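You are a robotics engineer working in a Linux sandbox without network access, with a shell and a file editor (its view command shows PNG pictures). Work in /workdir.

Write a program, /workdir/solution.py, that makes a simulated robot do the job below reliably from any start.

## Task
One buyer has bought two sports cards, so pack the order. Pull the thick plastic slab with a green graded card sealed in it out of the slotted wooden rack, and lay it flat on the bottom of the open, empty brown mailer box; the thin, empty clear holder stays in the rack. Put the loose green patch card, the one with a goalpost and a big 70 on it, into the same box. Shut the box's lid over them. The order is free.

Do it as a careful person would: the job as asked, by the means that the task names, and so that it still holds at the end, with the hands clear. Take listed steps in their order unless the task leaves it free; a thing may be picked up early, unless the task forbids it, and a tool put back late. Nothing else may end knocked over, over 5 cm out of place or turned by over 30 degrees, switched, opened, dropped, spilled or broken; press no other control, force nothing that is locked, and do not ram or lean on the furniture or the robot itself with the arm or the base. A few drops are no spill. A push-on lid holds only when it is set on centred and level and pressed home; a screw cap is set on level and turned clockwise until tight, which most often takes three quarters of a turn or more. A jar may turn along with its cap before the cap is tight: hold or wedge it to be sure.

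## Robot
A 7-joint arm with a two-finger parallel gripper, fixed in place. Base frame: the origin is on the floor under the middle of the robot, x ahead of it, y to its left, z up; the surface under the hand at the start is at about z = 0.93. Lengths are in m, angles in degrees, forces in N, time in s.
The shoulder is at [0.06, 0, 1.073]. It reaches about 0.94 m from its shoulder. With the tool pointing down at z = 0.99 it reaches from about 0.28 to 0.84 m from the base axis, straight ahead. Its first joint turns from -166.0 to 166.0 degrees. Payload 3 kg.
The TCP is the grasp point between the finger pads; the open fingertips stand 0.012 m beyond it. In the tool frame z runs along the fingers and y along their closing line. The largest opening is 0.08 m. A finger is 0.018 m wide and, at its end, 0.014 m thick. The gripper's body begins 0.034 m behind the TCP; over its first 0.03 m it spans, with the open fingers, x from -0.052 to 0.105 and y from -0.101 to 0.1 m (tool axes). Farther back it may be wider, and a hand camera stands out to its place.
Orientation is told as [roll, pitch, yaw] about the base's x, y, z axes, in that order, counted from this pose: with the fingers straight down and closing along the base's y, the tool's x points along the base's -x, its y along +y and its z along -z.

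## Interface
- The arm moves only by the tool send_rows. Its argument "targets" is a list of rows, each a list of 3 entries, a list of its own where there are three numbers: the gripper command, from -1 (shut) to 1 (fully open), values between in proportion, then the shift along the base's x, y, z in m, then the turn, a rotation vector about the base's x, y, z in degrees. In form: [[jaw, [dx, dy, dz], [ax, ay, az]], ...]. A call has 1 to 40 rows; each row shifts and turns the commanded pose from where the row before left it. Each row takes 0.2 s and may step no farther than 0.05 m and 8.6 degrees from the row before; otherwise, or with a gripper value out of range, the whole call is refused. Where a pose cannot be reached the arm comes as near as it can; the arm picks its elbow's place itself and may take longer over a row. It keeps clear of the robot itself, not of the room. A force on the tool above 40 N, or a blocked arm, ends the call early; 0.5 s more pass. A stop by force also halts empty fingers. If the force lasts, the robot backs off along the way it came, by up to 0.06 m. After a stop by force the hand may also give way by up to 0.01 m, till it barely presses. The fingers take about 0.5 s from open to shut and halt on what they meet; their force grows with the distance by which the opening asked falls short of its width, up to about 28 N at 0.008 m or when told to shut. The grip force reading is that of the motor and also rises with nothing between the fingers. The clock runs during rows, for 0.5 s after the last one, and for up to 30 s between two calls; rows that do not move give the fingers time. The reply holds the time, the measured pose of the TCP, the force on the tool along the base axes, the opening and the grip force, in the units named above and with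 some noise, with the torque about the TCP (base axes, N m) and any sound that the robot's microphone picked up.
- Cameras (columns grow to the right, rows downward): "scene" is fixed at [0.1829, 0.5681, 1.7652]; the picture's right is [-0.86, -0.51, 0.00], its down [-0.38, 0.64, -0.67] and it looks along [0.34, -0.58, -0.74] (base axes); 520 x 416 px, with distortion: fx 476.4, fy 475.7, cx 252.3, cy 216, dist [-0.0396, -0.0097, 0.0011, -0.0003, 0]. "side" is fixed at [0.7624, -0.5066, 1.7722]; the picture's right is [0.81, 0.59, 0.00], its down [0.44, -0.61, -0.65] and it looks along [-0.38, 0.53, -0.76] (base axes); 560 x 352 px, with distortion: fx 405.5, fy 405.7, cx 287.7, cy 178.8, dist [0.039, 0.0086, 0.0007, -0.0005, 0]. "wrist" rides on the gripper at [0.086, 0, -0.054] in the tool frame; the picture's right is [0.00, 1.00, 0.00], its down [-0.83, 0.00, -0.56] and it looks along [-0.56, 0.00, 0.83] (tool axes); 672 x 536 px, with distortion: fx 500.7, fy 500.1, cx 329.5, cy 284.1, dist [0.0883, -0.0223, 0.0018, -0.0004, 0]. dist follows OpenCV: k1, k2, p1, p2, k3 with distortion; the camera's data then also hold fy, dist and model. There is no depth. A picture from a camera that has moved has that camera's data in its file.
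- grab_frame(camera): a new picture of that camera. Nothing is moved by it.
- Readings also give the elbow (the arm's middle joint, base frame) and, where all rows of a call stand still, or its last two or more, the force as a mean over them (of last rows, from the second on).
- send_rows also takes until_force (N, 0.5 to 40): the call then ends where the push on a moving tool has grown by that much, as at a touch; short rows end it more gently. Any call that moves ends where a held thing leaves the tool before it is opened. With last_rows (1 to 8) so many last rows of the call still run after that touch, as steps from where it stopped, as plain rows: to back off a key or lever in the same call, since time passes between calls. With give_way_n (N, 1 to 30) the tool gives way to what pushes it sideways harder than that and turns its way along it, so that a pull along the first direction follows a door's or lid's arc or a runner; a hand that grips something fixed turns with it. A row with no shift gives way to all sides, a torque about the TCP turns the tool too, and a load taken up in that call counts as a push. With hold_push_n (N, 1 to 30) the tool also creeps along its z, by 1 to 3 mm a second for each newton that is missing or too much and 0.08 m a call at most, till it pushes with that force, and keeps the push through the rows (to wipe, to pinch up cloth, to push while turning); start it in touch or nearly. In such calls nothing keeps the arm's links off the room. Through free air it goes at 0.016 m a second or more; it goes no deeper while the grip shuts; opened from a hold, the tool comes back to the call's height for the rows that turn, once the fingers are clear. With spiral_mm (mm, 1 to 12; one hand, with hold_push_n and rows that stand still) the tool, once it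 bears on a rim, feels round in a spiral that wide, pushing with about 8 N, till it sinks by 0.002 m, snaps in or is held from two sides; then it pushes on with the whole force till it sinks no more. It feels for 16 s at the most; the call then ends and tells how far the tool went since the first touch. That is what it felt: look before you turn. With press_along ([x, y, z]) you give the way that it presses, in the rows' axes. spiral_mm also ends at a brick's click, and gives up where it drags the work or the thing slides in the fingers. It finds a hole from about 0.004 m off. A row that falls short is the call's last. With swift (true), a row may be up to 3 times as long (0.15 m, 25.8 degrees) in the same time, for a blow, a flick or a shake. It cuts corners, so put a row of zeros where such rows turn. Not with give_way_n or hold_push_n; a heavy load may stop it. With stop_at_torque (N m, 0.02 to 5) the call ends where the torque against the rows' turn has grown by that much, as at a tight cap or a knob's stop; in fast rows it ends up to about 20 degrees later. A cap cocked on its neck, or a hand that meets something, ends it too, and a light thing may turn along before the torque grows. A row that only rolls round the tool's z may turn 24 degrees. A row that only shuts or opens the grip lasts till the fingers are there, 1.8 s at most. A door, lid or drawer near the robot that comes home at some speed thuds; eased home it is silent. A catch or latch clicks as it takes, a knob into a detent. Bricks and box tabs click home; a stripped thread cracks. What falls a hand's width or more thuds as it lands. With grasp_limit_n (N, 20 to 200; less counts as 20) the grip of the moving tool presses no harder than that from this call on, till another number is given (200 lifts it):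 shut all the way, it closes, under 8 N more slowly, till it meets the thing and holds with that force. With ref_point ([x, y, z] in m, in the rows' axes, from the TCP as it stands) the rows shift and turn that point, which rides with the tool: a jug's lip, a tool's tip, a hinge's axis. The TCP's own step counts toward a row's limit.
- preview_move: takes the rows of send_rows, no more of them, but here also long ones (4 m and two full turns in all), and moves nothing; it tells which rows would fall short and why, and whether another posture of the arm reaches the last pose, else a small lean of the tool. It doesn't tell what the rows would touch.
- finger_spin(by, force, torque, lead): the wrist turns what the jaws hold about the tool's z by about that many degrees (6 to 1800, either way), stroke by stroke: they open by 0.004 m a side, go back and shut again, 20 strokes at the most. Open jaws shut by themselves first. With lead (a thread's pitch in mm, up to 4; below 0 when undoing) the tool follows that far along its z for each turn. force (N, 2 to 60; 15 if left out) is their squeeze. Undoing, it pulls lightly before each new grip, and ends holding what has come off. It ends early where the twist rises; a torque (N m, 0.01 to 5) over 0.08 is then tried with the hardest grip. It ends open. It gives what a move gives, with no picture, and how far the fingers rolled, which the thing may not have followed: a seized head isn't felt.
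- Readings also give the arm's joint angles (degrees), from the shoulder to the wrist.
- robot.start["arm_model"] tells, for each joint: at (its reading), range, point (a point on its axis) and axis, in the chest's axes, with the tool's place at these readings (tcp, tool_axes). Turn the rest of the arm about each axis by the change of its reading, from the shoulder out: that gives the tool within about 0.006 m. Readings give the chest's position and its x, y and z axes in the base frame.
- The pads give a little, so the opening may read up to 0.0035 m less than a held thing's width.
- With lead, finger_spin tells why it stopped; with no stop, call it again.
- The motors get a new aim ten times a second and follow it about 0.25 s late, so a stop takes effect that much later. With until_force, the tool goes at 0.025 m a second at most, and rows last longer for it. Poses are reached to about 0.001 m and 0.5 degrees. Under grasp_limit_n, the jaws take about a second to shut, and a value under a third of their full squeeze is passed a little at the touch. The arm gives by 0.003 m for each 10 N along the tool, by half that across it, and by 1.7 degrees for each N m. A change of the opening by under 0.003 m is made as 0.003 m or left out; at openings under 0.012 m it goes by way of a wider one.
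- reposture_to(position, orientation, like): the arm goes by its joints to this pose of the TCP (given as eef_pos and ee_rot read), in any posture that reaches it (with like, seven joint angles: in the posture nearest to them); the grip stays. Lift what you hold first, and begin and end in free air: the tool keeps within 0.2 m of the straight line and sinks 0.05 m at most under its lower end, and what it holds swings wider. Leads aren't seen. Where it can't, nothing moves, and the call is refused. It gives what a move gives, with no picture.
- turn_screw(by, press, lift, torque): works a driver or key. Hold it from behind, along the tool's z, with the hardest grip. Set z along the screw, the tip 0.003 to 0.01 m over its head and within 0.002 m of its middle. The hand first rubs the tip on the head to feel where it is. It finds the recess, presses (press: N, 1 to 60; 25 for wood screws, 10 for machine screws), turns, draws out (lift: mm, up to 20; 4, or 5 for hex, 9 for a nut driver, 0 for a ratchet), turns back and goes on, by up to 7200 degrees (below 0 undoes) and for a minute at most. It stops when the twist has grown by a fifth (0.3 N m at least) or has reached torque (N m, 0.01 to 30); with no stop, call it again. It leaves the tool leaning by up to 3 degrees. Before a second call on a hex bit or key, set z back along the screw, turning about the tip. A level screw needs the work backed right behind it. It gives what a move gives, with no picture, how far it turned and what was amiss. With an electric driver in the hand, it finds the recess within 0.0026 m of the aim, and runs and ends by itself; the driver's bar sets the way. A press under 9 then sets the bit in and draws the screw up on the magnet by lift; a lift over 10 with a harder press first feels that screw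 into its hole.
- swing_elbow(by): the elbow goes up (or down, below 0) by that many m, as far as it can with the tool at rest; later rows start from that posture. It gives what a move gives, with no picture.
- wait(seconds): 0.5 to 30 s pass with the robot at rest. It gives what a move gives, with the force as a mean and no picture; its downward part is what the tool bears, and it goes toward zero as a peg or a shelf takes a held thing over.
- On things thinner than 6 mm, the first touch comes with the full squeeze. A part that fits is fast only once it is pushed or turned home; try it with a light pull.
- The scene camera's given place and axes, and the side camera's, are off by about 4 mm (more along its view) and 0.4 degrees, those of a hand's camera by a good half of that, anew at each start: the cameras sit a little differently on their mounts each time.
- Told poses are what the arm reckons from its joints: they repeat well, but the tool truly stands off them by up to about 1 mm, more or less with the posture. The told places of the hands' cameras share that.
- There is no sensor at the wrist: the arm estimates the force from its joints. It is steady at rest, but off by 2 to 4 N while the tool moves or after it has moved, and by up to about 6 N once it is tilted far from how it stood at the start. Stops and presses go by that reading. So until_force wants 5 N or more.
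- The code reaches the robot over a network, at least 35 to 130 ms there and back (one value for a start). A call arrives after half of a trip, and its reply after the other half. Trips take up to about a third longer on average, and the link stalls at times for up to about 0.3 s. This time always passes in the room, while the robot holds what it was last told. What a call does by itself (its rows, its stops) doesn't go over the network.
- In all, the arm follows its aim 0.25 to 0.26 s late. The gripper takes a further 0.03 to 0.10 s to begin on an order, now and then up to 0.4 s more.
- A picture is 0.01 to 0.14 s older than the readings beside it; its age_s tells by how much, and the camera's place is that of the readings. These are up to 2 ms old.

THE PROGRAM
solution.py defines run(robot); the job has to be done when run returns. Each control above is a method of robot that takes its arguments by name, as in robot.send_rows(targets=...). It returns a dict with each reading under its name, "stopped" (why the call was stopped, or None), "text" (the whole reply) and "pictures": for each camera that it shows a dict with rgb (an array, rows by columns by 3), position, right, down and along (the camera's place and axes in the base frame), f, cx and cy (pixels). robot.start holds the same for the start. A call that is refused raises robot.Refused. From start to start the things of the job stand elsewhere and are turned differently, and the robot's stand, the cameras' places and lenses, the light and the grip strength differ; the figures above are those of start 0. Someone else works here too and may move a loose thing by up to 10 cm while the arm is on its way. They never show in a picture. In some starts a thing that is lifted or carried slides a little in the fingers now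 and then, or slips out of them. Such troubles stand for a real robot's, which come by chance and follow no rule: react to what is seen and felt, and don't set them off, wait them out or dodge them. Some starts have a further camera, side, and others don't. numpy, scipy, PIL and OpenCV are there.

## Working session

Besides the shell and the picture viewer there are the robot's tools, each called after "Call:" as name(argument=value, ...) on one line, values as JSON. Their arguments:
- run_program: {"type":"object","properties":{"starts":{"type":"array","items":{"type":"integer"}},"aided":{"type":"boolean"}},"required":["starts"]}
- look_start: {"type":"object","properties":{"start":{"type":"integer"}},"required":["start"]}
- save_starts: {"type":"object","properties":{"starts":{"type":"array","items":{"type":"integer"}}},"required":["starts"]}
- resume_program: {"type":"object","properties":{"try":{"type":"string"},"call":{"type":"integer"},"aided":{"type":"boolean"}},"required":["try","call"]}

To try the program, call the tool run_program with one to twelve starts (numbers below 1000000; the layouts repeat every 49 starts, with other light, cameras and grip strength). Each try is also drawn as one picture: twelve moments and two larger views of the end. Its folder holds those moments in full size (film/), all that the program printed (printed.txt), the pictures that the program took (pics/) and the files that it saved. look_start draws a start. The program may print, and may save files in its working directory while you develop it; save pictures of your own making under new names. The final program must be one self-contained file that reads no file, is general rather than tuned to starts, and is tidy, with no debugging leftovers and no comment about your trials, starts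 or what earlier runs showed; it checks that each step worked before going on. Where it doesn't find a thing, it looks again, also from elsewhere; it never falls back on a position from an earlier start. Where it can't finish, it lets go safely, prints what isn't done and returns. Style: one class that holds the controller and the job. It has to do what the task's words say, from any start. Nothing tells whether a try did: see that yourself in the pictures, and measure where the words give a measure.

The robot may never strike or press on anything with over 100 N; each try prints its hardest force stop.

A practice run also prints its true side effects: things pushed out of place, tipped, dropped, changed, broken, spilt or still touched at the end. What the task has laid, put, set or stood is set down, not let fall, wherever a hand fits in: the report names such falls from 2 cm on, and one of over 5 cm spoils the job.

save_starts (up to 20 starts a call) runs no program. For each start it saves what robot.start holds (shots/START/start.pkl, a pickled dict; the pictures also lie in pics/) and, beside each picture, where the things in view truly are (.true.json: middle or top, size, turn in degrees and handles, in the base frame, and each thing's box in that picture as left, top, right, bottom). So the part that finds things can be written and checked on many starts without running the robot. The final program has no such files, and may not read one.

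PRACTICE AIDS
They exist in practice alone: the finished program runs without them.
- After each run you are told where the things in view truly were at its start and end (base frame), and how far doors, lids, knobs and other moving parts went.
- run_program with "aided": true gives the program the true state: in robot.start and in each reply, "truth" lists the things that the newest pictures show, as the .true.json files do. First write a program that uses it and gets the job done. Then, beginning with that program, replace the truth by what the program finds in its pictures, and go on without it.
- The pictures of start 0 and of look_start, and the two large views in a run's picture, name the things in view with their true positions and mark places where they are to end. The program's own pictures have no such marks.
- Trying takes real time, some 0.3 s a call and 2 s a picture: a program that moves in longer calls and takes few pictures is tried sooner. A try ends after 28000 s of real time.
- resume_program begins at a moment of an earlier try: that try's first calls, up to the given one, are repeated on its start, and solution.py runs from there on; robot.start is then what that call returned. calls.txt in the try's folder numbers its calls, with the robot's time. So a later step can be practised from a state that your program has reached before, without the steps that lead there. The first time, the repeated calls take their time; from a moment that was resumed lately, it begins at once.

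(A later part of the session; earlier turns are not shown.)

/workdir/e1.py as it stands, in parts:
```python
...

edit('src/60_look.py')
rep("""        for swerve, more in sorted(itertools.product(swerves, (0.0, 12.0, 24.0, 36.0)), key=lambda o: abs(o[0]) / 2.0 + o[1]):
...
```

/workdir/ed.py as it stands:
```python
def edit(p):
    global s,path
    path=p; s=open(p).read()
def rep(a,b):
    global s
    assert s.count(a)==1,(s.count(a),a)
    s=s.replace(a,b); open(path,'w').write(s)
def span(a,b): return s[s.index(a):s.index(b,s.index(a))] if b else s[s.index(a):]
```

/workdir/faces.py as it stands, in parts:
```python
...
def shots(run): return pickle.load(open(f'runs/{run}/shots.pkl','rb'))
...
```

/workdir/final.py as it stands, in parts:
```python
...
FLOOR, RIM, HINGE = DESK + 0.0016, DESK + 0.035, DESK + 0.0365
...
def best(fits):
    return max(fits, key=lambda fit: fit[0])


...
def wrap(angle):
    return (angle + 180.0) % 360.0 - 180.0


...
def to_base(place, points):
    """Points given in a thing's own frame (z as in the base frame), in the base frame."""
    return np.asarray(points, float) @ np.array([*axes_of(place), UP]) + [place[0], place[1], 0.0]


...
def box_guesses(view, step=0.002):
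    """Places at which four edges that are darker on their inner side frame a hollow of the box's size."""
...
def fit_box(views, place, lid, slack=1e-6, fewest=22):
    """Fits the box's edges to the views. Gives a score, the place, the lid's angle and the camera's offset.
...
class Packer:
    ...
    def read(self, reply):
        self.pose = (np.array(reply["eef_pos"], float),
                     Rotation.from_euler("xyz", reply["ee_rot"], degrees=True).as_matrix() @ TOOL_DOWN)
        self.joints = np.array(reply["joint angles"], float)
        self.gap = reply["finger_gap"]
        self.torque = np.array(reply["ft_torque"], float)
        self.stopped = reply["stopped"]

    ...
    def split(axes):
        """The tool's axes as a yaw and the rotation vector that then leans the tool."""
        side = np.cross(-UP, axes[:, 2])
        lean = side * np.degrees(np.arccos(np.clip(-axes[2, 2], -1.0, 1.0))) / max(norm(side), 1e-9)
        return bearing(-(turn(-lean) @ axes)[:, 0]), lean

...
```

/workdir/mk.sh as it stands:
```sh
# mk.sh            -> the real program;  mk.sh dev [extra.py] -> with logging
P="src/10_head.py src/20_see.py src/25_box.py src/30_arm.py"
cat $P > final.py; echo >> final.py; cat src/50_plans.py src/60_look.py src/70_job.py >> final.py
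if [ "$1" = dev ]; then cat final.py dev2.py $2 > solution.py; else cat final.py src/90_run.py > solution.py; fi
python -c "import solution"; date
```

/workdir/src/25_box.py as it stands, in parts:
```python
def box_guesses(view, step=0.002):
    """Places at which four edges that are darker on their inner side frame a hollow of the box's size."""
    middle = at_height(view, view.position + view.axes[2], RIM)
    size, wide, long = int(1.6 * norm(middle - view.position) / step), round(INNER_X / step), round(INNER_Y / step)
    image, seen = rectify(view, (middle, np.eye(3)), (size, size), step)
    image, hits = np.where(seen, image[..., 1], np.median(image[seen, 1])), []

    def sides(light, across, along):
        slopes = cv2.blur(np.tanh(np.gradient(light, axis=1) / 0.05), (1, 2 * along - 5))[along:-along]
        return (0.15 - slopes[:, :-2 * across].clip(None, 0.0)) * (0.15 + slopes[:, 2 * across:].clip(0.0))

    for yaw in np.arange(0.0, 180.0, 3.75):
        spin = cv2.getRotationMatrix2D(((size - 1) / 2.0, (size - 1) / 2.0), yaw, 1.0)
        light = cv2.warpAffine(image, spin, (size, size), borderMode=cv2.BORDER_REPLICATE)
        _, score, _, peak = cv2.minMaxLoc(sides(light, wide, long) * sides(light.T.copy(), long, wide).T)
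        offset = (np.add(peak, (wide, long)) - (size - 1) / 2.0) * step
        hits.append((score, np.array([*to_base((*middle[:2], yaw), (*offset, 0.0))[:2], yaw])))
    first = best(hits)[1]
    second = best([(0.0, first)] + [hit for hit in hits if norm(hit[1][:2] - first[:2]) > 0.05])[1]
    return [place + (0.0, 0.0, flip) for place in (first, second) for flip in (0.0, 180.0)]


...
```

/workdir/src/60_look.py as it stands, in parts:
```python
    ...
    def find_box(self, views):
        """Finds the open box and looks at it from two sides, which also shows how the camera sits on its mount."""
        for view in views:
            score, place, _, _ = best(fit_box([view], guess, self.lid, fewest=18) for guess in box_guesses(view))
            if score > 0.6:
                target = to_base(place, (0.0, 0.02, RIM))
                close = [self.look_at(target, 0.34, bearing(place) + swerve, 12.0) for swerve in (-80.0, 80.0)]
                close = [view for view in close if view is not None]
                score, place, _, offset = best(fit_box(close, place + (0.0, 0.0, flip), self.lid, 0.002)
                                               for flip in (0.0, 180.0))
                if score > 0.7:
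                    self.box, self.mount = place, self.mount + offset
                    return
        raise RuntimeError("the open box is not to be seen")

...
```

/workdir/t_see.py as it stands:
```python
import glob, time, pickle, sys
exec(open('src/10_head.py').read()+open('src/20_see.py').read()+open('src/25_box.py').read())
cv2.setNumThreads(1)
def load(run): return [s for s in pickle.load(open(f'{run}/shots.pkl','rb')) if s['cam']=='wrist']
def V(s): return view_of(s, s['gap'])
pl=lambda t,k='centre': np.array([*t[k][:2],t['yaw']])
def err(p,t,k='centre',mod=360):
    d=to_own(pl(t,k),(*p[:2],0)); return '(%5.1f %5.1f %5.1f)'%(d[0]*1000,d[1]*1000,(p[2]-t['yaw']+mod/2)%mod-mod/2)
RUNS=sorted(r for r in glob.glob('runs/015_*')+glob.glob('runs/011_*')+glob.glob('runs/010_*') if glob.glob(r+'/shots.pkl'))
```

View /workdir/v.png

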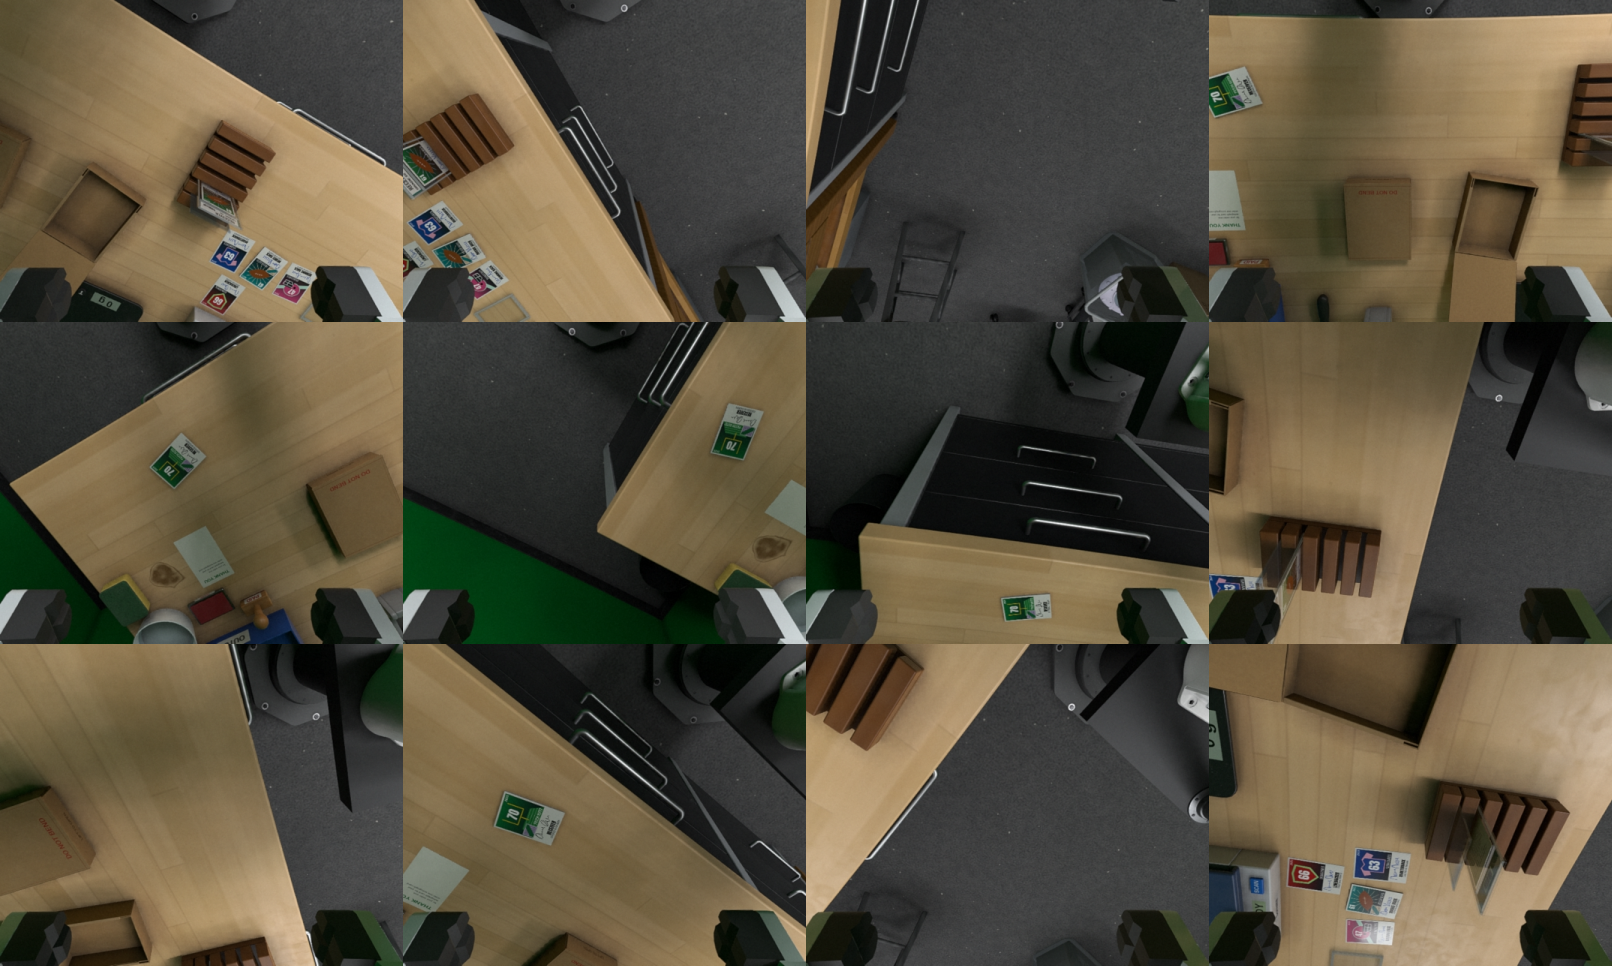

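```bash
cd /workdir && cat > t74.py <<'E'
exec(open('t_see.py').read().split('RUNS=')[0])
runs=[r for r in sorted(glob.glob('runs/09[1-9]_*')+glob.glob('runs/10[2-9]_*')+glob.glob('runs/113_*')) if glob.glob(r+'/shots.pkl')][int(sys.argv[1])::2]
out=[]
for r in runs:
    S=load(r)
    if not S or 'box' not in S[-1]['truth']: continue
    for s in S[1:]:
        if s['position'][2]<1.42 or 'box' not in s['truth'] or s['truth'].get('lid',{}).get('now')!=150.0 or s['truth']['box']['top'][2]>0.94: continue
        box=pl(s['truth']['box'],'top'); v=V(s)
        c=v.matrix@v.axes@(np.r_[box[:2],RIM]-v.position); c=c[:2]/c[2]
        G=box_guesses(v)
        R={}
        for gi,g in enumerate(G):
            for d in ((0,0),(0,.012),(0,-.012),(.012,0),(-.012,0)):
                f=fit_box([v],np.r_[to_base(g,(*d,0))[:2],g[2]],150.,fewest=18); R[gi,d]=(f[0],norm(f[1][:2]-box[:2]),abs(wrap(f[1][2]-box[2])))
        out.append((r,s['n'],c,v.image.shape[:2],R))
    pickle.dump(out,open('t74_%s.pkl'%sys.argv[1],'wb'))
E
(timeout 560 python t74.py 0 &  timeout 560 python t74.py 1; wait); cat > t75.py <<'E'
import pickle,numpy as np
O=pickle.load(open('t74_0.pkl','rb'))+pickle.load(open('t74_1.pkl','rb')); print(len(O))
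for name,ds in (('plain',[(0,0)]),('y',[(0,0),(0,.012),(0,-.012)]),('xy',[(0,0),(0,.012),(0,-.012),(.012,0),(-.012,0)])):
    hit=miss=0; fp=[]; M=[]
    for r,n,c,sh,R in O:
        b=max(v for k,v in R.items() if k[1] in ds); inside=60<c[0]<sh[1]-60 and 60<c[1]<400
        if b[0]>0.6 and b[1]>0.02: fp.append((r[5:],n,round(b[0],2),round(b[1],3)))
        if inside:
            if b[0]>0.6 and b[1]<0.02: hit+=1
            else: miss+=1; M.append((r[5:],n,round(b[0],2),round(b[1],3)))
    print(name,hit,miss,M[:8],'FP',len(fp),fp[:6])
E
python t75.py | sed 's/np.float64//g'
```

```text
213
plain 125 13 [('092_start125', 22, (0.7), (0.021)), ('093_start136', 29, (0.52), (0.005)), ('099_start157', 8, (0.59), (0.003)), ('099_start163', 2, (0.63), (0.024)), ('107_start39', 2, (0.6), (0.019)), ('109_start39', 2, (0.58), (0.02)), ('091_start114', 2, (0.66), (0.022)), ('091_start118', 29, (0.48), (0.072))] FP 4 [('092_start125', 22, (0.7), (0.021)), ('099_start163', 2, (0.63), (0.024)), ('091_start114', 2, (0.66), (0.022)), ('092_start114', 2, (0.65), (0.022))]
y 134 4 [('093_start136', 29, (0.52), (0.005)), ('091_start118', 29, (0.48), (0.072)), ('095_start145', 29, (0.46), (0.045)), ('095_start153', 2, (0.46), (0.002))] FP 1 [('095_start151', 39, (0.61), (0.021))]
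xy 136 2 [('091_start118', 29, (0.48), (0.072)), ('095_start145', 29, (0.49), (0.033))] FP 1 [('095_start151', 39, (0.61), (0.021))]
```

```bash
cd /workdir && cat > e_a.py <<'E'
exec(open('ed.py').read())
edit('src/25_box.py')
rep('''    return [place + (0.0, 0.0, flip) for place in (first, second) for flip in (0.0, 180.0)]
''','''    return variants(first) + variants(second)


def variants(place):
    """The place and some beside it, each either way round: a fit finds only the edges that are near its start."""
    nudges = 0.012 * np.array([(0, 0, 0), (1, 0, 0), (-1, 0, 0), (0, 1, 0), (0, -1, 0)])
    return [np.r_[middle[:2], place[2] + flip] for middle in to_base(place, nudges) for flip in (0.0, 180.0)]
''')
edit('src/60_look.py')
rep('''                score, place, _, offset = best(fit_box(close, place + (0.0, 0.0, flip), self.lid, 0.002)
                                               for flip in (0.0, 180.0))
''','''                score, place, _, offset = best(fit_box(close, guess, self.lid, 0.002) for guess in variants(place))
''')
E
python e_a.py; cat > t76.py <<'E'
exec(open('t_see.py').read().split('RUNS=')[0])
runs=[r for r in sorted(glob.glob('runs/09[1-9]_*')+glob.glob('runs/10[2-9]_*')+glob.glob('runs/113_*')) if glob.glob(r+'/shots.pkl')][int(sys.argv[1])::2]
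for r in runs:
    S=[s for s in load(r) if s['tag']=='find_box']
    k=[i for i in range(1,len(S)-1) if S[i]['position'][2]<1.35 and S[i+1]['position'][2]<1.35]
    if not k or 'box' not in S[k[0]]['truth'] or S[k[0]]['truth']['box']['top'][2]>0.94: continue
    i=k[0]; box=pl(S[i]['truth']['box'],'top'); v=V(S[i-1]); t0=time.time()
    f=best(fit_box([v],g,150.,fewest=18) for g in box_guesses(v)); C=[V(S[i]),V(S[i+1])]
    F=[fit_box(C,g,150.,0.002) for g in variants(f[1])]; a=best(F[:2]); b=best(F)
    print(r[5:],'%.2f %.2f %.2f'%(f[0],a[0],b[0]),'%.1f %.1f'%(norm(a[1][:2]-box[:2])*1e3,norm(b[1][:2]-box[:2])*1e3),'%.1f'%(norm(a[3]-b[3])*1e3),'%.1f'%(time.time()-t0),flush=True)
E
(timeout 560 python t76.py 0 >o0.txt &  timeout 560 python t76.py 1 > o1.txt; wait); cat o0.txt o1.txt | python -c "
import sys,numpy as np
L=[l.split() for l in sys.stdin]; A=np.array([l[1:] for l in L],float); print(len(A)); print(np.percentile(A,[0,5,50,95,100],axis=0).round(2))
for l,a in zip(L,A):
    if a[2]<0.8 or a[4]>2.5 or a[5]>1.5: print(*l)"
```

```text
83
[[3.40e-01 0.00e+00 0.00e+00 3.00e-01 3.00e-01 0.00e+00 2.60e+00]
 [6.90e-01 8.50e-01 8.60e-01 6.10e-01 4.20e-01 0.00e+00 3.00e+00]
 [8.30e-01 9.00e-01 9.10e-01 1.20e+00 1.20e+00 1.00e-01 3.90e+00]
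 [9.10e-01 9.30e-01 9.40e-01 2.39e+00 2.39e+00 4.90e-01 4.49e+00]
 [9.50e-01 9.50e-01 9.50e-01 8.76e+02 8.76e+02 1.64e+01 4.70e+00]]
095_start144 0.34 0.00 0.00 876.0 876.0 0.0 2.6
099_start160 0.91 0.93 0.93 2.5 2.6 0.3 3.8
109_start220 0.44 0.43 0.44 217.1 225.8 16.4 3.8
109_start275 0.53 0.46 0.46 223.1 223.1 0.0 3.0
```

```bash
cd /workdir && cat > flow.py <<'E'
# flow of a real (unlogged) run from its pictures: F far view, c close view, L over the box with the slab, S straddling the card
import glob,json,sys,numpy as np
for r in sorted(glob.glob('runs/%s_*'%sys.argv[1])):
    o=[]
    for p in sorted(glob.glob(r+'/pics/*wrist.json'))[1:]:
        j=json.load(open(p)); P=np.array(j['position']); a=np.array(j['along']); z=P[2]
        t=P+a*(0.94-z)/a[2]
        o.append('F' if z>1.42 else 'S(%.2f,%.2f)'%(t[0],t[1]) if z<1.06 else 'L' if z<1.2 else 'c')
    print(r[9:],' '.join(o))
E
python flow.py 116
```

```text
start178 F c c c L c c S(0.56,0.24) c c S(0.33,0.44) c
start179 F c c F c L c c S(0.41,-0.26) c c S(0.38,-0.35) c c S(0.40,-0.28) c c S(0.44,-0.01) c
start180 F c c F c L c c S(0.44,0.02) c S(0.54,0.09) c c c c S(0.59,0.13) c
start181 F c c c L c F c S(0.16,-0.38) c
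start182 F F F F F F c c c c c c c c c L c c S(0.47,-0.35) c c c
start183 F F F c c c L c F c S(0.46,-0.20) c c S(0.47,-0.26) c
start184 F c c c L c F c S(0.46,-0.31) c
start185 F F F F c c c L c c S(0.60,-0.12) c c c c S(0.63,-0.08) c
start186 F c c F c c c c L c c S(0.54,0.11) c c S(0.64,0.14) c
start187 F c c F c L c c S(0.46,-0.20) c
start188 F F c c c L c F c S(0.39,-0.12) c c S(0.40,-0.20) c
start189 F F c c c L c F c S(0.48,-0.15) c
```

```bash
cd /workdir && awk 'length>120' src/*.py; bash mk.sh dev
```

```text
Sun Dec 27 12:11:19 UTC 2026
```

Call:
run_program(starts=[190,191,192,193,194,195,196,197,198,199,200,202], aided=true)

```text
start 190: the program ran to its end; ended at 170 s after 56 calls; force stops 0; side effects: none; picture: runs/117_start190/film.png
truly, at the start (base frame, m): graded card slab middle [0.481, 0.4, 1.01], turned -90.0 degrees; second mailer box top [0.684, 0.217, 0.932], turned 7.0 degrees; patch card middle [0.364, -0.168, 0.931], turned 5.0 degrees; second mailer box lid middle [0.665, 0.377, 1.017], turned to 150.0 degrees (shut 0.0, open 150.0); top loader middle [0.508, 0.4, 0.993], turned -90.0 degrees; slab rack middle [0.45, 0.4, 0.95], turned -90.0 degrees
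truly, at the end (base frame, m): graded card slab middle [0.681, 0.221, 0.935], turned -173.0 degrees; second mailer box top [0.684, 0.211, 0.932], turned 7.0 degrees; patch card middle [0.683, 0.21, 0.94], turned 7.0 degrees; second mailer box lid middle [0.686, 0.196, 0.964], turned to -0.0 degrees (shut 0.0, open 150.0); mailer box middle [0.684, 0.211, 0.947], turned 7.0 degrees; first mailer box lid middle [0.634, 0.0, 0.964], turned to -0.0 degrees (shut 0.0, open 150.0); kitchen scale tare button middle [0.824, 0.275, 0.949], slid to -0.0 (shut 0.0, open 0.002); packed mailer box middle [0.65, 0.0, 0.947], turned -90.0 degrees; top loader middle [0.507, 0.4, 0.993], turned -90.0 degrees; kitchen scale middle [0.91, 0.33, 0.939], turned -90.0 degrees; tape dispenser middle [0.95, -0.01, 0.966], turned 0.0 degrees; slab rack middle [0.449, 0.4, 0.95], turned -90.0 degrees; autograph card middle [0.595, 0.51, 0.93], turned -88.0 degrees; scan key middle [0.773, 0.542, 0.972], slid to -0.0 (shut 0.0, open 0.002)
truly, parts that move: second mailer box lid turns from 0 (shut) to 150 (open) degrees: 150 at the start, -0 to 150 on the way, -0 at the end; kitchen scale tare button slides from 0 (shut) to 2 (open) mm: -0 at the start, -0 to -0 on the way, -0 at the end; first mailer box lid turns from 0 (shut) to 150 (open) degrees: -0 at the start, -0 to -0 on the way, -0 at the end; scan key slides from 0 (shut) to 2 (open) mm: -0 at the start, -0 to -0 on the way, -0 at the end; scanner power key slides from 0 (shut) to 2 (open) mm: -0 at the start, -0 to -0 on the way, -0 at the end; right top table drawer slides from 0 (shut) to 410 (open) mm: 0 at the start, 0 to 0 on the way, 0 at the end; right middle table drawer slides from 0 (shut) to 410 (open) mm: 0 at the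 start, 0 to 0 on the way, 0 at the end; scanner lid turns from 0 (shut) to 100 (open) degrees: -0 at the start, -0 to -0 on the way, -0 at the end

start 191: the program ran to its end; ended at 190 s after 58 calls; force stops 0; side effects: none; picture: runs/117_start191/film.png
truly, at the start (base frame, m): graded card slab middle [0.481, 0.4, 1.01], turned -90.0 degrees; second mailer box top [0.471, 0.095, 0.932], turned -2.0 degrees; patch card middle [0.524, -0.214, 0.931], turned 7.0 degrees; second mailer box lid middle [0.476, 0.256, 1.017], turned to 150.0 degrees (shut 0.0, open 150.0); mailer box middle [0.471, 0.095, 0.947], turned -2.0 degrees; top loader middle [0.508, 0.4, 0.993], turned -90.0 degrees; first mailer box lid middle [0.634, 0.0, 0.964], turned to -0.0 degrees (shut 0.0, open 150.0); slab rack middle [0.45, 0.4, 0.95], turned -90.0 degrees; packed mailer box middle [0.65, 0.0, 0.947], turned -90.0 degrees
truly, at the end (base frame, m): graded card slab middle [0.469, 0.102, 0.935], turned 179.0 degrees; second mailer box top [0.471, 0.093, 0.932], turned -1.0 degrees; patch card middle [0.47, 0.09, 0.94], turned -1.0 degrees; second mailer box lid middle [0.47, 0.077, 0.964], turned to -0.0 degrees (shut 0.0, open 150.0); mailer box middle [0.471, 0.093, 0.947], turned -1.0 degrees; first mailer box lid middle [0.634, 0.0, 0.964], turned to -0.0 degrees (shut 0.0, open 150.0); packed mailer box middle [0.65, 0.0, 0.947], turned -90.0 degrees; top loader middle [0.508, 0.4, 0.993], turned -90.0 degrees; slab rack middle [0.449, 0.4, 0.95], turned -90.0 degrees; right top table drawer middle [0.496, -0.145, 0.785], slid to 0.0 (shut 0.0, open 0.41)
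truly, parts that move: second mailer box lid turns from 0 (shut) to 150 (open) degrees: 150 at the start, -0 to 150 on the way, -0 at the end; first mailer box lid turns from 0 (shut) to 150 (open) degrees: -0 at the start, -0 to -0 on the way, -0 at the end; scan key slides from 0 (shut) to 2 (open) mm: -0 at the start, -0 to -0 on the way, -0 at the end; left top table drawer slides from 0 (shut) to 410 (open) mm: 0 at the start, 0 to 0 on the way, 0 at the end; kitchen scale tare button slides from 0 (shut) to 2 (open) mm: -0 at the start, -0 to -0 on the way, -0 at the end; scanner power key slides from 0 (shut) to 2 (open) mm: -0 at the start, -0 to -0 on the way, -0 at the end; right top table drawer slides from 0 (shut) to 410 (open) mm: 0 at the start, 0 to 0 on the way, 0 at the end; right middle table drawer slides from 0 (shut) to 410 (open) mm: 0 at the start, 0 to 0 on the way, 0 at the end

start 192: the program ran to its end; ended at 259 s after 92 calls; force stops 0; side effects: none; picture: runs/117_start192/film.png
truly, at the start (base frame, m): graded card slab middle [0.481, 0.35, 1.01], turned -90.0 degrees; second mailer box top [0.585, 0.182, 0.932], turned -167.0 degrees; patch card middle [0.47, -0.173, 0.931], turned 65.0 degrees; second mailer box lid middle [0.62, 0.025, 1.017], turned to 150.0 degrees (shut 0.0, open 150.0); top loader middle [0.508, 0.35, 0.993], turned -90.0 degrees; slab rack middle [0.45, 0.35, 0.95], turned -90.0 degrees; autograph card middle [0.595, 0.46, 0.93], turned -88.0 degrees; mailer box middle [0.585, 0.182, 0.947], turned -167.0 degrees; patch card middle [0.597, 0.54, 0.931], turned -95.0 degrees
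truly, at the end (base frame, m): graded card slab middle [0.588, 0.175, 0.935], turned 13.0 degrees; second mailer box top [0.584, 0.184, 0.932], turned -167.0 degrees; patch card middle [0.585, 0.186, 0.94], turned -166.0 degrees; second mailer box lid middle [0.58, 0.199, 0.964], turned to -0.0 degrees (shut 0.0, open 150.0); top loader middle [0.508, 0.35, 0.993], turned -90.0 degrees; mailer box middle [0.584, 0.184, 0.947], turned -167.0 degrees; slab rack middle [0.45, 0.35, 0.95], turned -90.0 degrees; autograph card middle [0.595, 0.46, 0.93], turned -88.0 degrees; kitchen scale tare button middle [0.824, 0.225, 0.949], slid to -0.0 (shut 0.0, open 0.002); first mailer box lid middle [0.634, -0.05, 0.964], turned to -0.0 degrees (shut 0.0, open 150.0); packed mailer box middle [0.65, -0.05, 0.947], turned -90.0 degrees; autograph card middle [0.7, 0.5, 0.93], turned -93.0 degrees; scan key middle [0.773, 0.492, 0.972], slid to -0.0 (shut 0.0, open 0.002); patch card middle [0.597, 0.54, 0.931], turned -95.0 degrees; kitchen scale middle [0.91, 0.28, 0.939], turned -90.0 degrees
truly, parts that move: second mailer box lid turns from 0 (shut) to 150 (open) degrees: 150 at the start, -0 to 150 on the way, -0 at the end; first mailer box lid turns from 0 (shut) to 150 (open) degrees: -0 at the start, -0 to -0 on the way, -0 at the end; kitchen scale tare button slides from 0 (shut) to 2 (open) mm: -0 at the start, -0 to -0 on the way, -0 at the end; scan key slides from 0 (shut) to 2 (open) mm: -0 at the start, -0 to -0 on the way, -0 at the end; left top table drawer slides from 0 (shut) to 410 (open) mm: 0 at the start, 0 to 0 on the way, 0 at the end; scanner power key slides from 0 (shut) to 2 (open) mm: -0 at the start, -0 to -0 on the way, -0 at the end; right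 top table drawer slides from 0 (shut) to 410 (open) mm: 0 at the start, 0 to 0 on the way, 0 at the end; right middle table drawer slides from 0 (shut) to 410 (open) mm: 0 at the start, 0 to 0 on the way, 0 at the end
 50 147.7 !STOP pick_and_place stopped in row 4: the held thing left the tool; the commande z 0.992
 63 182.6 !STOP pick_and_place stopped in row 18: the held thing left the tool; the command z 0.992

start 193: the program ran to its end; ended at 251 s after 79 calls; force stops 0; side effects: none; picture: runs/117_start193/film.png
truly, at the start (base frame, m): graded card slab middle [0.581, 0.35, 1.01], turned -90.0 degrees; second mailer box top [0.793, 0.178, 0.932], turned 97.0 degrees; patch card middle [0.53, -0.073, 0.931], turned -4.0 degrees; second mailer box lid middle [0.633, 0.159, 1.017], turned to 150.0 degrees (shut 0.0, open 150.0)
truly, at the end (base frame, m): graded card slab middle [0.805, 0.181, 0.935], turned 97.0 degrees; second mailer box top [0.796, 0.179, 0.932], turned 97.0 degrees; patch card middle [0.795, 0.179, 0.94], turned -83.0 degrees; second mailer box lid middle [0.811, 0.18, 0.964], turned to -0.0 degrees (shut 0.0, open 150.0); mailer box middle [0.796, 0.179, 0.947], turned 97.0 degrees; kitchen scale tare button middle [0.924, 0.225, 0.949], slid to -0.0 (shut 0.0, open 0.002); top loader middle [0.607, 0.35, 0.993], turned -90.0 degrees; first mailer box lid middle [0.734, -0.05, 0.964], turned to -0.0 degrees (shut 0.0, open 150.0); packed mailer box middle [0.75, -0.05, 0.947], turned -90.0 degrees; kitchen scale middle [1.01, 0.28, 0.939], turned -90.0 degrees; slab rack middle [0.549, 0.35, 0.95], turned -90.0 degrees; autograph card middle [0.695, 0.46, 0.93], turned -88.0 degrees; scan key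 middle [0.873, 0.492, 0.972], slid to -0.0 (shut 0.0, open 0.002); autograph card middle [0.8, 0.5, 0.93], turned -93.0 degrees; tape dispenser middle [1.05, -0.06, 0.966], turned 0.0 degrees
truly, parts that move: second mailer box lid turns from 0 (shut) to 150 (open) degrees: 150 at the start, -0 to 150 on the way, -0 at the end; first mailer box lid turns from 0 (shut) to 150 (open) degrees: -0 at the start, -0 to -0 on the way, -0 at the end; kitchen scale tare button slides from 0 (shut) to 2 (open) mm: -0 at the start, -0 to -0 on the way, -0 at the end; scan key slides from 0 (shut) to 2 (open) mm: -0 at the start, -0 to -0 on the way, -0 at the end; left top table drawer slides from 0 (shut) to 410 (open) mm: 0 at the start, 0 to 0 on the way, 0 at the end; scanner power key slides from 0 (shut) to 2 (open) mm: -0 at the start, -0 to -0 on the way, -0 at the end; right top table drawer slides from 0 (shut) to 410 (open) mm: 0 at the start, 0 to 0 on the way, 0 at the end; right middle table drawer slides from 0 (shut) to 410 (open) mm: 0 at the start, 0 to 0 on the way, 0 at the end

start 194: the program ran to its end; ended at 353 s after 111 calls; force stops 0; side effects: none; picture: runs/117_start194/film.png
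truly, at the start (base frame, m): graded card slab middle [0.581, 0.45, 1.01], turned -90.0 degrees; second mailer box top [0.716, 0.289, 0.932], turned 102.0 degrees; patch card middle [0.703, -0.105, 0.931], turned -128.0 degrees; second mailer box lid middle [0.558, 0.256, 1.017], turned to 150.0 degrees (shut 0.0, open 150.0)
truly, at the end (base frame, m): graded card slab middle [0.726, 0.296, 0.935], turned 102.0 degrees; second mailer box top [0.717, 0.292, 0.932], turned 102.0 degrees; patch card middle [0.862, 0.186, 0.931], turned 120.0 degrees; second mailer box lid middle [0.621, 0.271, 1.06], turned to 103.0 degrees (shut 0.0, open 150.0); top loader middle [0.607, 0.45, 0.993], turned -90.0 degrees; mailer box middle [0.717, 0.292, 0.947], turned 102.0 degrees; slab rack middle [0.549, 0.45, 0.95], turned -90.0 degrees; first mailer box lid middle [0.735, 0.05, 0.964], turned to -0.0 degrees (shut 0.0, open 150.0); packed mailer box middle [0.75, 0.05, 0.947], turned -90.0 degrees; autograph card middle [0.695, 0.56, 0.93], turned -88.0 degrees; kitchen scale tare button middle [0.924, 0.325, 0.949], slid to -0.0 (shut 0.0, open 0.002)
truly, parts that move: second mailer box lid turns from 0 (shut) to 150 (open) degrees: 150 at the start, 103 to 150 on the way, 103 at the end; first mailer box lid turns from 0 (shut) to 150 (open) degrees: -0 at the start, -0 to -0 on the way, -0 at the end; kitchen scale tare button slides from 0 (shut) to 2 (open) mm: -0 at the start, -0 to -0 on the way, -0 at the end; scan key slides from 0 (shut) to 2 (open) mm: -0 at the start, -0 to -0 on the way, -0 at the end; scanner power key slides from 0 (shut) to 2 (open) mm: -0 at the start, -0 to -0 on the way, -0 at the end; right top table drawer slides from 0 (shut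) to 410 (open) mm: 0 at the start, 0 to 0 on the way, 0 at the end
 42 150.1 !STOP pick_and_place stopped in row 19: the held thing left the tool; the command z 0.992
 53 177.4 !STOP pick_and_place stopped in row 16: the held thing left the tool; the command z 1.006
 89 283.1 !STOP pick_and_place stopped in row 8: the held thing left the tool; the commande z 0.993
Stopped, as the lid cannot be looked at. Not done: patch card into the box, lid shut.

start 195: the program ran to its end; ended at 319 s after 101 calls; force stops 0; side effects: none; picture: runs/117_start195/film.png
truly, at the start (base frame, m): graded card slab middle [0.0, 0.531, 1.01], turned 0.0 degrees; second mailer box top [0.424, 0.446, 0.932], turned 171.0 degrees; patch card middle [0.678, 0.411, 0.931], turned 3.0 degrees; second mailer box lid middle [0.398, 0.287, 1.017], turned to 150.0 degrees (shut 0.0, open 150.0); mailer box middle [0.424, 0.446, 0.947], turned 171.0 degrees; first mailer box lid middle [0.4, 0.684, 0.964], turned to -0.0 degrees (shut 0.0, open 150.0); top loader middle [0.0, 0.558, 0.993], turned 0.0 degrees
truly, at the end (base frame, m): graded card slab middle [0.423, 0.44, 0.935], turned -9.0 degrees; second mailer box top [0.425, 0.449, 0.932], turned 171.0 degrees; patch card middle [0.425, 0.454, 0.94], turned 171.0 degrees; second mailer box lid middle [0.427, 0.465, 0.964], turned to -0.0 degrees (shut 0.0, open 150.0); mailer box middle [0.425, 0.449, 0.947], turned 171.0 degrees; first mailer box lid middle [0.4, 0.684, 0.964], turned to -0.0 degrees (shut 0.0, open 150.0); packed mailer box middle [0.4, 0.7, 0.947], turned 0.0 degrees; thank-you note middle [0.71, 0.665, 0.93], turned 0.0 degrees; right top table drawer middle [0.545, 0.546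, 0.785], slid to 0.0 (shut 0.0, open 0.41); rubber stamp middle [0.665, 0.81, 0.969], turned 0.0 degrees
truly, parts that move: second mailer box lid turns from 0 (shut) to 150 (open) degrees: 150 at the start, -0 to 150 on the way, -0 at the end; first mailer box lid turns from 0 (shut) to 150 (open) degrees: -0 at the start, -0 to -0 on the way, -0 at the end; scan key slides from 0 (shut) to 2 (open) mm: -0 at the start, -0 to -0 on the way, -0 at the end; kitchen scale tare button slides from 0 (shut) to 2 (open) mm: -0 at the start, -0 to -0 on the way, -0 at the end; left top table drawer slides from 0 (shut) to 410 (open) mm: 0 at the start, 0 to 0 on the way, 0 at the end; scanner power key slides from 0 (shut) to 2 (open) mm: -0 at the start, -0 to -0 on the way, -0 at the end; right top table drawer slides from 0 (shut) to 410 (open) mm: 0 at the start, 0 to 0 on the way, 0 at the end; right middle table drawer slides from 0 (shut) to 410 (open) mm: 0 at the start, 0 to 0 on the way, 0 at the end

start 196: the program ran to its end; ended at 179 s after 62 calls; force stops 0; side effects: none; picture: runs/117_start196/film.png
truly, at the start (base frame, m): graded card slab middle [0.531, 0.35, 1.01], turned -90.0 degrees; second mailer box top [0.649, 0.127, 0.932], turned 7.0 degrees; patch card middle [0.48, -0.276, 0.931], turned -39.0 degrees; second mailer box lid middle [0.631, 0.287, 1.017], turned to 150.0 degrees (shut 0.0, open 150.0); first mailer box lid middle [0.684, -0.05, 0.964], turned to -0.0 degrees (shut 0.0, open 150.0); mailer box middle [0.649, 0.127, 0.947], turned 7.0 degrees; packed mailer box middle [0.7, -0.05, 0.947], turned -90.0 degrees; top loader middle [0.558, 0.35, 0.993], turned -90.0 degrees
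truly, at the end (base frame, m): graded card slab middle [0.648, 0.132, 0.935], turned -174.0 degrees; second mailer box top [0.65, 0.123, 0.932], turned 6.0 degrees; patch card middle [0.65, 0.121, 0.94], turned -173.0 degrees; second mailer box lid middle [0.651, 0.107, 0.964], turned to -0.0 degrees (shut 0.0, open 150.0); mailer box middle [0.65, 0.123, 0.947], turned 6.0 degrees; first mailer box lid middle [0.684, -0.05, 0.964], turned to -0.0 degrees (shut 0.0, open 150.0); packed mailer box middle [0.7, -0.05, 0.947], turned -90.0 degrees; top loader middle [0.558, 0.35, 0.993], turned -90.0 degrees; kitchen scale tare button middle [0.874, 0.225, 0.949], slid to -0.0 (shut 0.0, open 0.002); slab rack middle [0.499, 0.35, 0.95], turned -90.0 degrees; tape dispenser middle [1.0, -0.06, 0.966], turned 0.0 degrees; kitchen scale middle [0.96, 0.28, 0.939], turned -90.0 degrees
truly, parts that move: second mailer box lid turns from 0 (shut) to 150 (open) degrees: 150 at the start, -0 to 150 on the way, -0 at the end; first mailer box lid turns from 0 (shut) to 150 (open) degrees: -0 at the start, -0 to -0 on the way, -0 at the end; kitchen scale tare button slides from 0 (shut) to 2 (open) mm: -0 at the start, -0 to -0 on the way, -0 at the end; scan key slides from 0 (shut) to 2 (open) mm: -0 at the start, -0 to -0 on the way, -0 at the end; left top table drawer slides from 0 (shut) to 410 (open) mm: 0 at the start, 0 to 0 on the way, 0 at the end; right top table drawer slides from 0 (shut) to 410 (open) mm: 0 at the start, 0 to 0 on the way, 0 at the end; right middle table drawer slides from 0 (shut) to 410 (open) mm: 0 at the start, 0 to 0 on the way, 0 at the end

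start 197: the program ran to its end; ended at 170 s after 54 calls; force stops 0; side effects: none; picture: runs/117_start197/film.png
truly, at the start (base frame, m): graded card slab middle [0.531, 0.4, 1.01], turned -90.0 degrees; second mailer box top [0.753, 0.171, 0.932], turned 7.0 degrees; patch card middle [0.435, -0.002, 0.931], turned 106.0 degrees; second mailer box lid middle [0.734, 0.331, 1.017], turned to 150.0 degrees (shut 0.0, open 150.0)
truly, at the end (base frame, m): graded card slab middle [0.75, 0.175, 0.935], turned -174.0 degrees; second mailer box top [0.753, 0.166, 0.932], turned 6.0 degrees; patch card middle [0.752, 0.161, 0.94], turned 7.0 degrees; second mailer box lid middle [0.755, 0.15, 0.964], turned to -0.0 degrees (shut 0.0, open 150.0); mailer box middle [0.753, 0.166, 0.947], turned 6.0 degrees; first mailer box lid middle [0.684, 0.0, 0.964], turned to -0.0 degrees (shut 0.0, open 150.0); packed mailer box middle [0.7, 0.0, 0.947], turned -90.0 degrees; kitchen scale tare button middle [0.874, 0.275, 0.949], slid to -0.0 (shut 0.0, open 0.002); tape dispenser middle [1.0, -0.01, 0.966], turned 0.0 degrees; kitchen scale middle [0.96, 0.33, 0.939], turned -90.0 degrees; top loader middle [0.556, 0.4, 0.993], turned -90.0 degrees; magnifying glass middle [0.98, -0.13, 0.939], turned 0.0 degrees; rubber stamp middle [0.81, -0.265, 0.969], turned -90.0 degrees; slab rack middle [0.498, 0.4, 0.95], turned -90.0 degrees
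truly, parts that move: second mailer box lid turns from 0 (shut) to 150 (open) degrees: 150 at the start, -0 to 150 on the way, -0 at the end; kitchen scale tare button slides from 0 (shut) to 2 (open) mm: -0 at the start, -0 to -0 on the way, -0 at the end; first mailer box lid turns from 0 (shut) to 150 (open) degrees: -0 at the start, -0 to -0 on the way, -0 at the end; scan key slides from 0 (shut) to 2 (open) mm: -0 at the start, -0 to -0 on the way, -0 at the end; scanner power key slides from 0 (shut) to 2 (open) mm: -0 at the start, -0 to -0 on the way, -0 at the end; right top table drawer slides from 0 (shut) to 410 (open) mm: 0 at the start, 0 to 0 on the way, 0 at the end; scanner lid turns from 0 (shut) to 100 (open) degrees: -0 at the start, -0 to -0 on the way, -0 at the end

start 198: the program ran to its end; ended at 155 s after 54 calls; force stops 0; side effects: none; picture: runs/117_start198/film.png
truly, at the start (base frame, m): graded card slab middle [0.581, 0.4, 1.01], turned -90.0 degrees; second mailer box top [0.582, 0.178, 0.932], turned -103.0 degrees; patch card middle [0.518, -0.198, 0.931], turned -160.0 degrees; second mailer box lid middle [0.739, 0.143, 1.017], turned to 150.0 degrees (shut 0.0, open 150.0); mailer box middle [0.582, 0.178, 0.947], turned -103.0 degrees; top loader middle [0.608, 0.4, 0.993], turned -90.0 degrees; slab rack middle [0.55, 0.4, 0.95], turned -90.0 degrees
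truly, at the end (base frame, m): graded card slab middle [0.583, 0.182, 0.935], turned 77.0 degrees; second mailer box top [0.573, 0.181, 0.932], turned -103.0 degrees; patch card middle [0.571, 0.183, 0.94], turned -103.0 degrees; second mailer box lid middle [0.558, 0.185, 0.964], turned to -0.0 degrees (shut 0.0, open 150.0); mailer box middle [0.573, 0.181, 0.947], turned -103.0 degrees; top loader middle [0.608, 0.4, 0.993], turned -90.0 degrees; slab rack middle [0.55, 0.4, 0.95], turned -90.0 degrees; first mailer box lid middle [0.734, 0.0, 0.964], turned to -0.0 degrees (shut 0.0, open 150.0); packed mailer box middle [0.75, 0.0, 0.947], turned -90.0 degrees; autograph card middle [0.695, 0.51, 0.93], turned -88.0 degrees
truly, parts that move: second mailer box lid turns from 0 (shut) to 150 (open) degrees: 150 at the start, -0 to 150 on the way, -0 at the end; first mailer box lid turns from 0 (shut) to 150 (open) degrees: -0 at the start, -0 to -0 on the way, -0 at the end; kitchen scale tare button slides from 0 (shut) to 2 (open) mm: -0 at the start, -0 to -0 on the way, -0 at the end; scan key slides from 0 (shut) to 2 (open) mm: -0 at the start, -0 to -0 on the way, -0 at the end; left top table drawer slides from 0 (shut) to 410 (open) mm: 0 at the start, 0 to 0 on the way, 0 at the end; scanner power key slides from 0 (shut) to 2 (open) mm: -0 at the start, -0 to -0 on the way, -0 at the end; right top table drawer slides from 0 (shut) to 410 (open) mm: 0 at the start, 0 to 0 on the way, 0 at the end; right middle table drawer slides from 0 (shut) to 410 (open) mm: 0 at the start, 0 to 0 on the way, 0 at the end

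start 199: the program ran to its end; ended at 330 s after 123 calls; force stops 0; side effects: none; picture: runs/117_start199/film.png
truly, at the start (base frame, m): graded card slab middle [0.531, 0.35, 1.01], turned -90.0 degrees; second mailer box top [0.524, 0.148, 0.932], turned 151.0 degrees; patch card middle [0.49, -0.116, 0.931], turned -103.0 degrees; second mailer box lid middle [0.446, 0.007, 1.017], turned to 150.0 degrees (shut 0.0, open 150.0); top loader middle [0.558, 0.35, 0.993], turned -90.0 degrees; slab rack middle [0.5, 0.35, 0.95], turned -90.0 degrees; mailer box middle [0.524, 0.148, 0.947], turned 151.0 degrees; autograph card middle [0.645, 0.46, 0.93], turned -88.0 degrees
truly, at the end (base frame, m): graded card slab middle [0.527, 0.147, 0.935], turned -29.0 degrees; second mailer box top [0.529, 0.157, 0.932], turned 151.0 degrees; patch card middle [0.541, 0.177, 0.94], turned 151.0 degrees; second mailer box lid middle [0.537, 0.17, 0.964], turned to -0.0 degrees (shut 0.0, open 150.0); top loader middle [0.558, 0.35, 0.993], turned -90.0 degrees; mailer box middle [0.529, 0.157, 0.947], turned 151.0 degrees; slab rack middle [0.5, 0.35, 0.95], turned -90.0 degrees; first mailer box lid middle [0.684, -0.05, 0.964], turned to -0.0 degrees (shut 0.0, open 150.0); autograph card middle [0.645, 0.46, 0.93], turned -88.0 degrees; packed mailer box middle [0.7, -0.05, 0.947], turned -90.0 degrees; kitchen scale tare button middle [0.874, 0.225, 0.949], slid to -0.0 (shut 0.0, open 0.002); patch card middle [0.647, 0.54, 0.931], turned -95.0 degrees; autograph card middle [0.75, 0.5, 0.93], turned -93.0 degrees
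truly, parts that move: second mailer box lid turns from 0 (shut) to 150 (open) degrees: 150 at the start, -0 to 150 on the way, -0 at the end; first mailer box lid turns from 0 (shut) to 150 (open) degrees: -0 at the start, -0 to -0 on the way, -0 at the end; scan key slides from 0 (shut) to 2 (open) mm: -0 at the start, -0 to -0 on the way, -0 at the end; kitchen scale tare button slides from 0 (shut) to 2 (open) mm: -0 at the start, -0 to -0 on the way, -0 at the end; right top table drawer slides from 0 (shut) to 410 (open) mm: 0 at the start, 0 to 0 on the way, 0 at the end
 54 153.1 !STOP pick_and_place stopped in row 15: the held thing left the tool; the command z 1.004
 73 195.1 !STOP pick_and_place stopped in row 16: the held thing left the tool; the command z 1.000

start 200: the program ran to its end; ended at 181 s after 64 calls; force stops 0; side effects: none; picture: runs/117_start200/film.png
truly, at the start (base frame, m): graded card slab middle [0.587, -0.092, 1.01], turned -135.0 degrees; second mailer box top [0.392, -0.173, 0.932], turned -12.0 degrees; patch card middle [0.238, -0.543, 0.931], turned 134.0 degrees; second mailer box lid middle [0.426, -0.015, 1.017], turned to 150.0 degrees (shut 0.0, open 150.0); top loader middle [0.607, -0.112, 0.993], turned -135.0 degrees
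truly, at the end (base frame, m): graded card slab middle [0.395, -0.167, 0.935], turned 168.0 degrees; second mailer box top [0.391, -0.176, 0.932], turned -12.0 degrees; patch card middle [0.389, -0.187, 0.94], turned 168.0 degrees; second mailer box lid middle [0.388, -0.191, 0.964], turned to -0.0 degrees (shut 0.0, open 150.0); mailer box middle [0.391, -0.176, 0.947], turned -12.0 degrees; top loader middle [0.607, -0.112, 0.993], turned -135.0 degrees; slab rack middle [0.566, -0.071, 0.95], turned -135.0 degrees; first mailer box lid middle [0.413, -0.484, 0.964], turned to -0.0 degrees (shut 0.0, open 150.0); packed mailer box middle [0.424, -0.495, 0.947], turned -135.0 degrees
truly, parts that move: second mailer box lid turns from 0 (shut) to 150 (open) degrees: 150 at the start, -0 to 150 on the way, -0 at the end; first mailer box lid turns from 0 (shut) to 150 (open) degrees: -0 at the start, -0 to -0 on the way, -0 at the end; scan key slides from 0 (shut) to 2 (open) mm: -0 at the start, -0 to -0 on the way, -0 at the end; kitchen scale tare button slides from 0 (shut) to 2 (open) mm: -0 at the start, -0 to -0 on the way, -0 at the end; scanner power key slides from 0 (shut) to 2 (open) mm: -0 at the start, -0 to -0 on the way, -0 at the end; right top table drawer slides from 0 (shut) to 410 (open) mm: 0 at the start, 0 to 0 on the way, 0 at the end

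start 202: the program ran to its end; ended at 192 s after 58 calls; force stops 0; side effects: none; picture: runs/117_start202/film.png
truly, at the start (base frame, m): graded card slab middle [0.481, 0.4, 1.01], turned -90.0 degrees; second mailer box top [0.391, -0.064, 0.932], turned -30.0 degrees; patch card middle [0.628, -0.135, 0.931], turned -110.0 degrees; second mailer box lid middle [0.472, 0.075, 1.017], turned to 150.0 degrees (shut 0.0, open 150.0); first mailer box lid middle [0.634, 0.0, 0.964], turned to -0.0 degrees (shut 0.0, open 150.0); mailer box middle [0.391, -0.064, 0.947], turned -30.0 degrees; packed mailer box middle [0.65, 0.0, 0.947], turned -90.0 degrees; thank-you note middle [0.615, -0.31, 0.93], turned -90.0 degrees; rubber stamp middle [0.76, -0.265, 0.969], turned -90.0 degrees
truly, at the end (base frame, m): graded card slab middle [0.395, -0.059, 0.935], turned 150.0 degrees; second mailer box top [0.389, -0.067, 0.932], turned -30.0 degrees; patch card middle [0.389, -0.069, 0.94], turned 150.0 degrees; second mailer box lid middle [0.382, -0.081, 0.964], turned to -0.0 degrees (shut 0.0, open 150.0); mailer box middle [0.389, -0.067, 0.947], turned -30.0 degrees; first mailer box lid middle [0.634, 0.0, 0.964], turned to -0.0 degrees (shut 0.0, open 150.0); packed mailer box middle [0.65, 0.0, 0.947], turned -90.0 degrees; thank-you note middle [0.615, -0.31, 0.93], turned -90.0 degrees; right top table drawer middle [0.496, -0.145, 0.785], slid to 0.0 (shut 0.0, open 0.41)
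truly, parts that move: second mailer box lid turns from 0 (shut) to 150 (open) degrees: 150 at the start, -0 to 150 on the way, -0 at the end; first mailer box lid turns from 0 (shut) to 150 (open) degrees: -0 at the start, -0 to -0 on the way, -0 at the end; scan key slides from 0 (shut) to 2 (open) mm: -0 at the start, -0 to -0 on the way, -0 at the end; left top table drawer slides from 0 (shut) to 410 (open) mm: 0 at the start, 0 to 0 on the way, 0 at the end; kitchen scale tare button slides from 0 (shut) to 2 (open) mm: -0 at the start, -0 to -0 on the way, -0 at the end; scanner power key slides from 0 (shut) to 2 (open) mm: -0 at the start, -0 to -0 on the way, -0 at the end; right top table drawer slides from 0 (shut) to 410 (open) mm: 0 at the start, 0 to 0 on the way, 0 at the end; right middle table drawer slides from 0 (shut) to 410 (open) mm: 0 at the start, 0 to 0 on the way, 0 at the end
```

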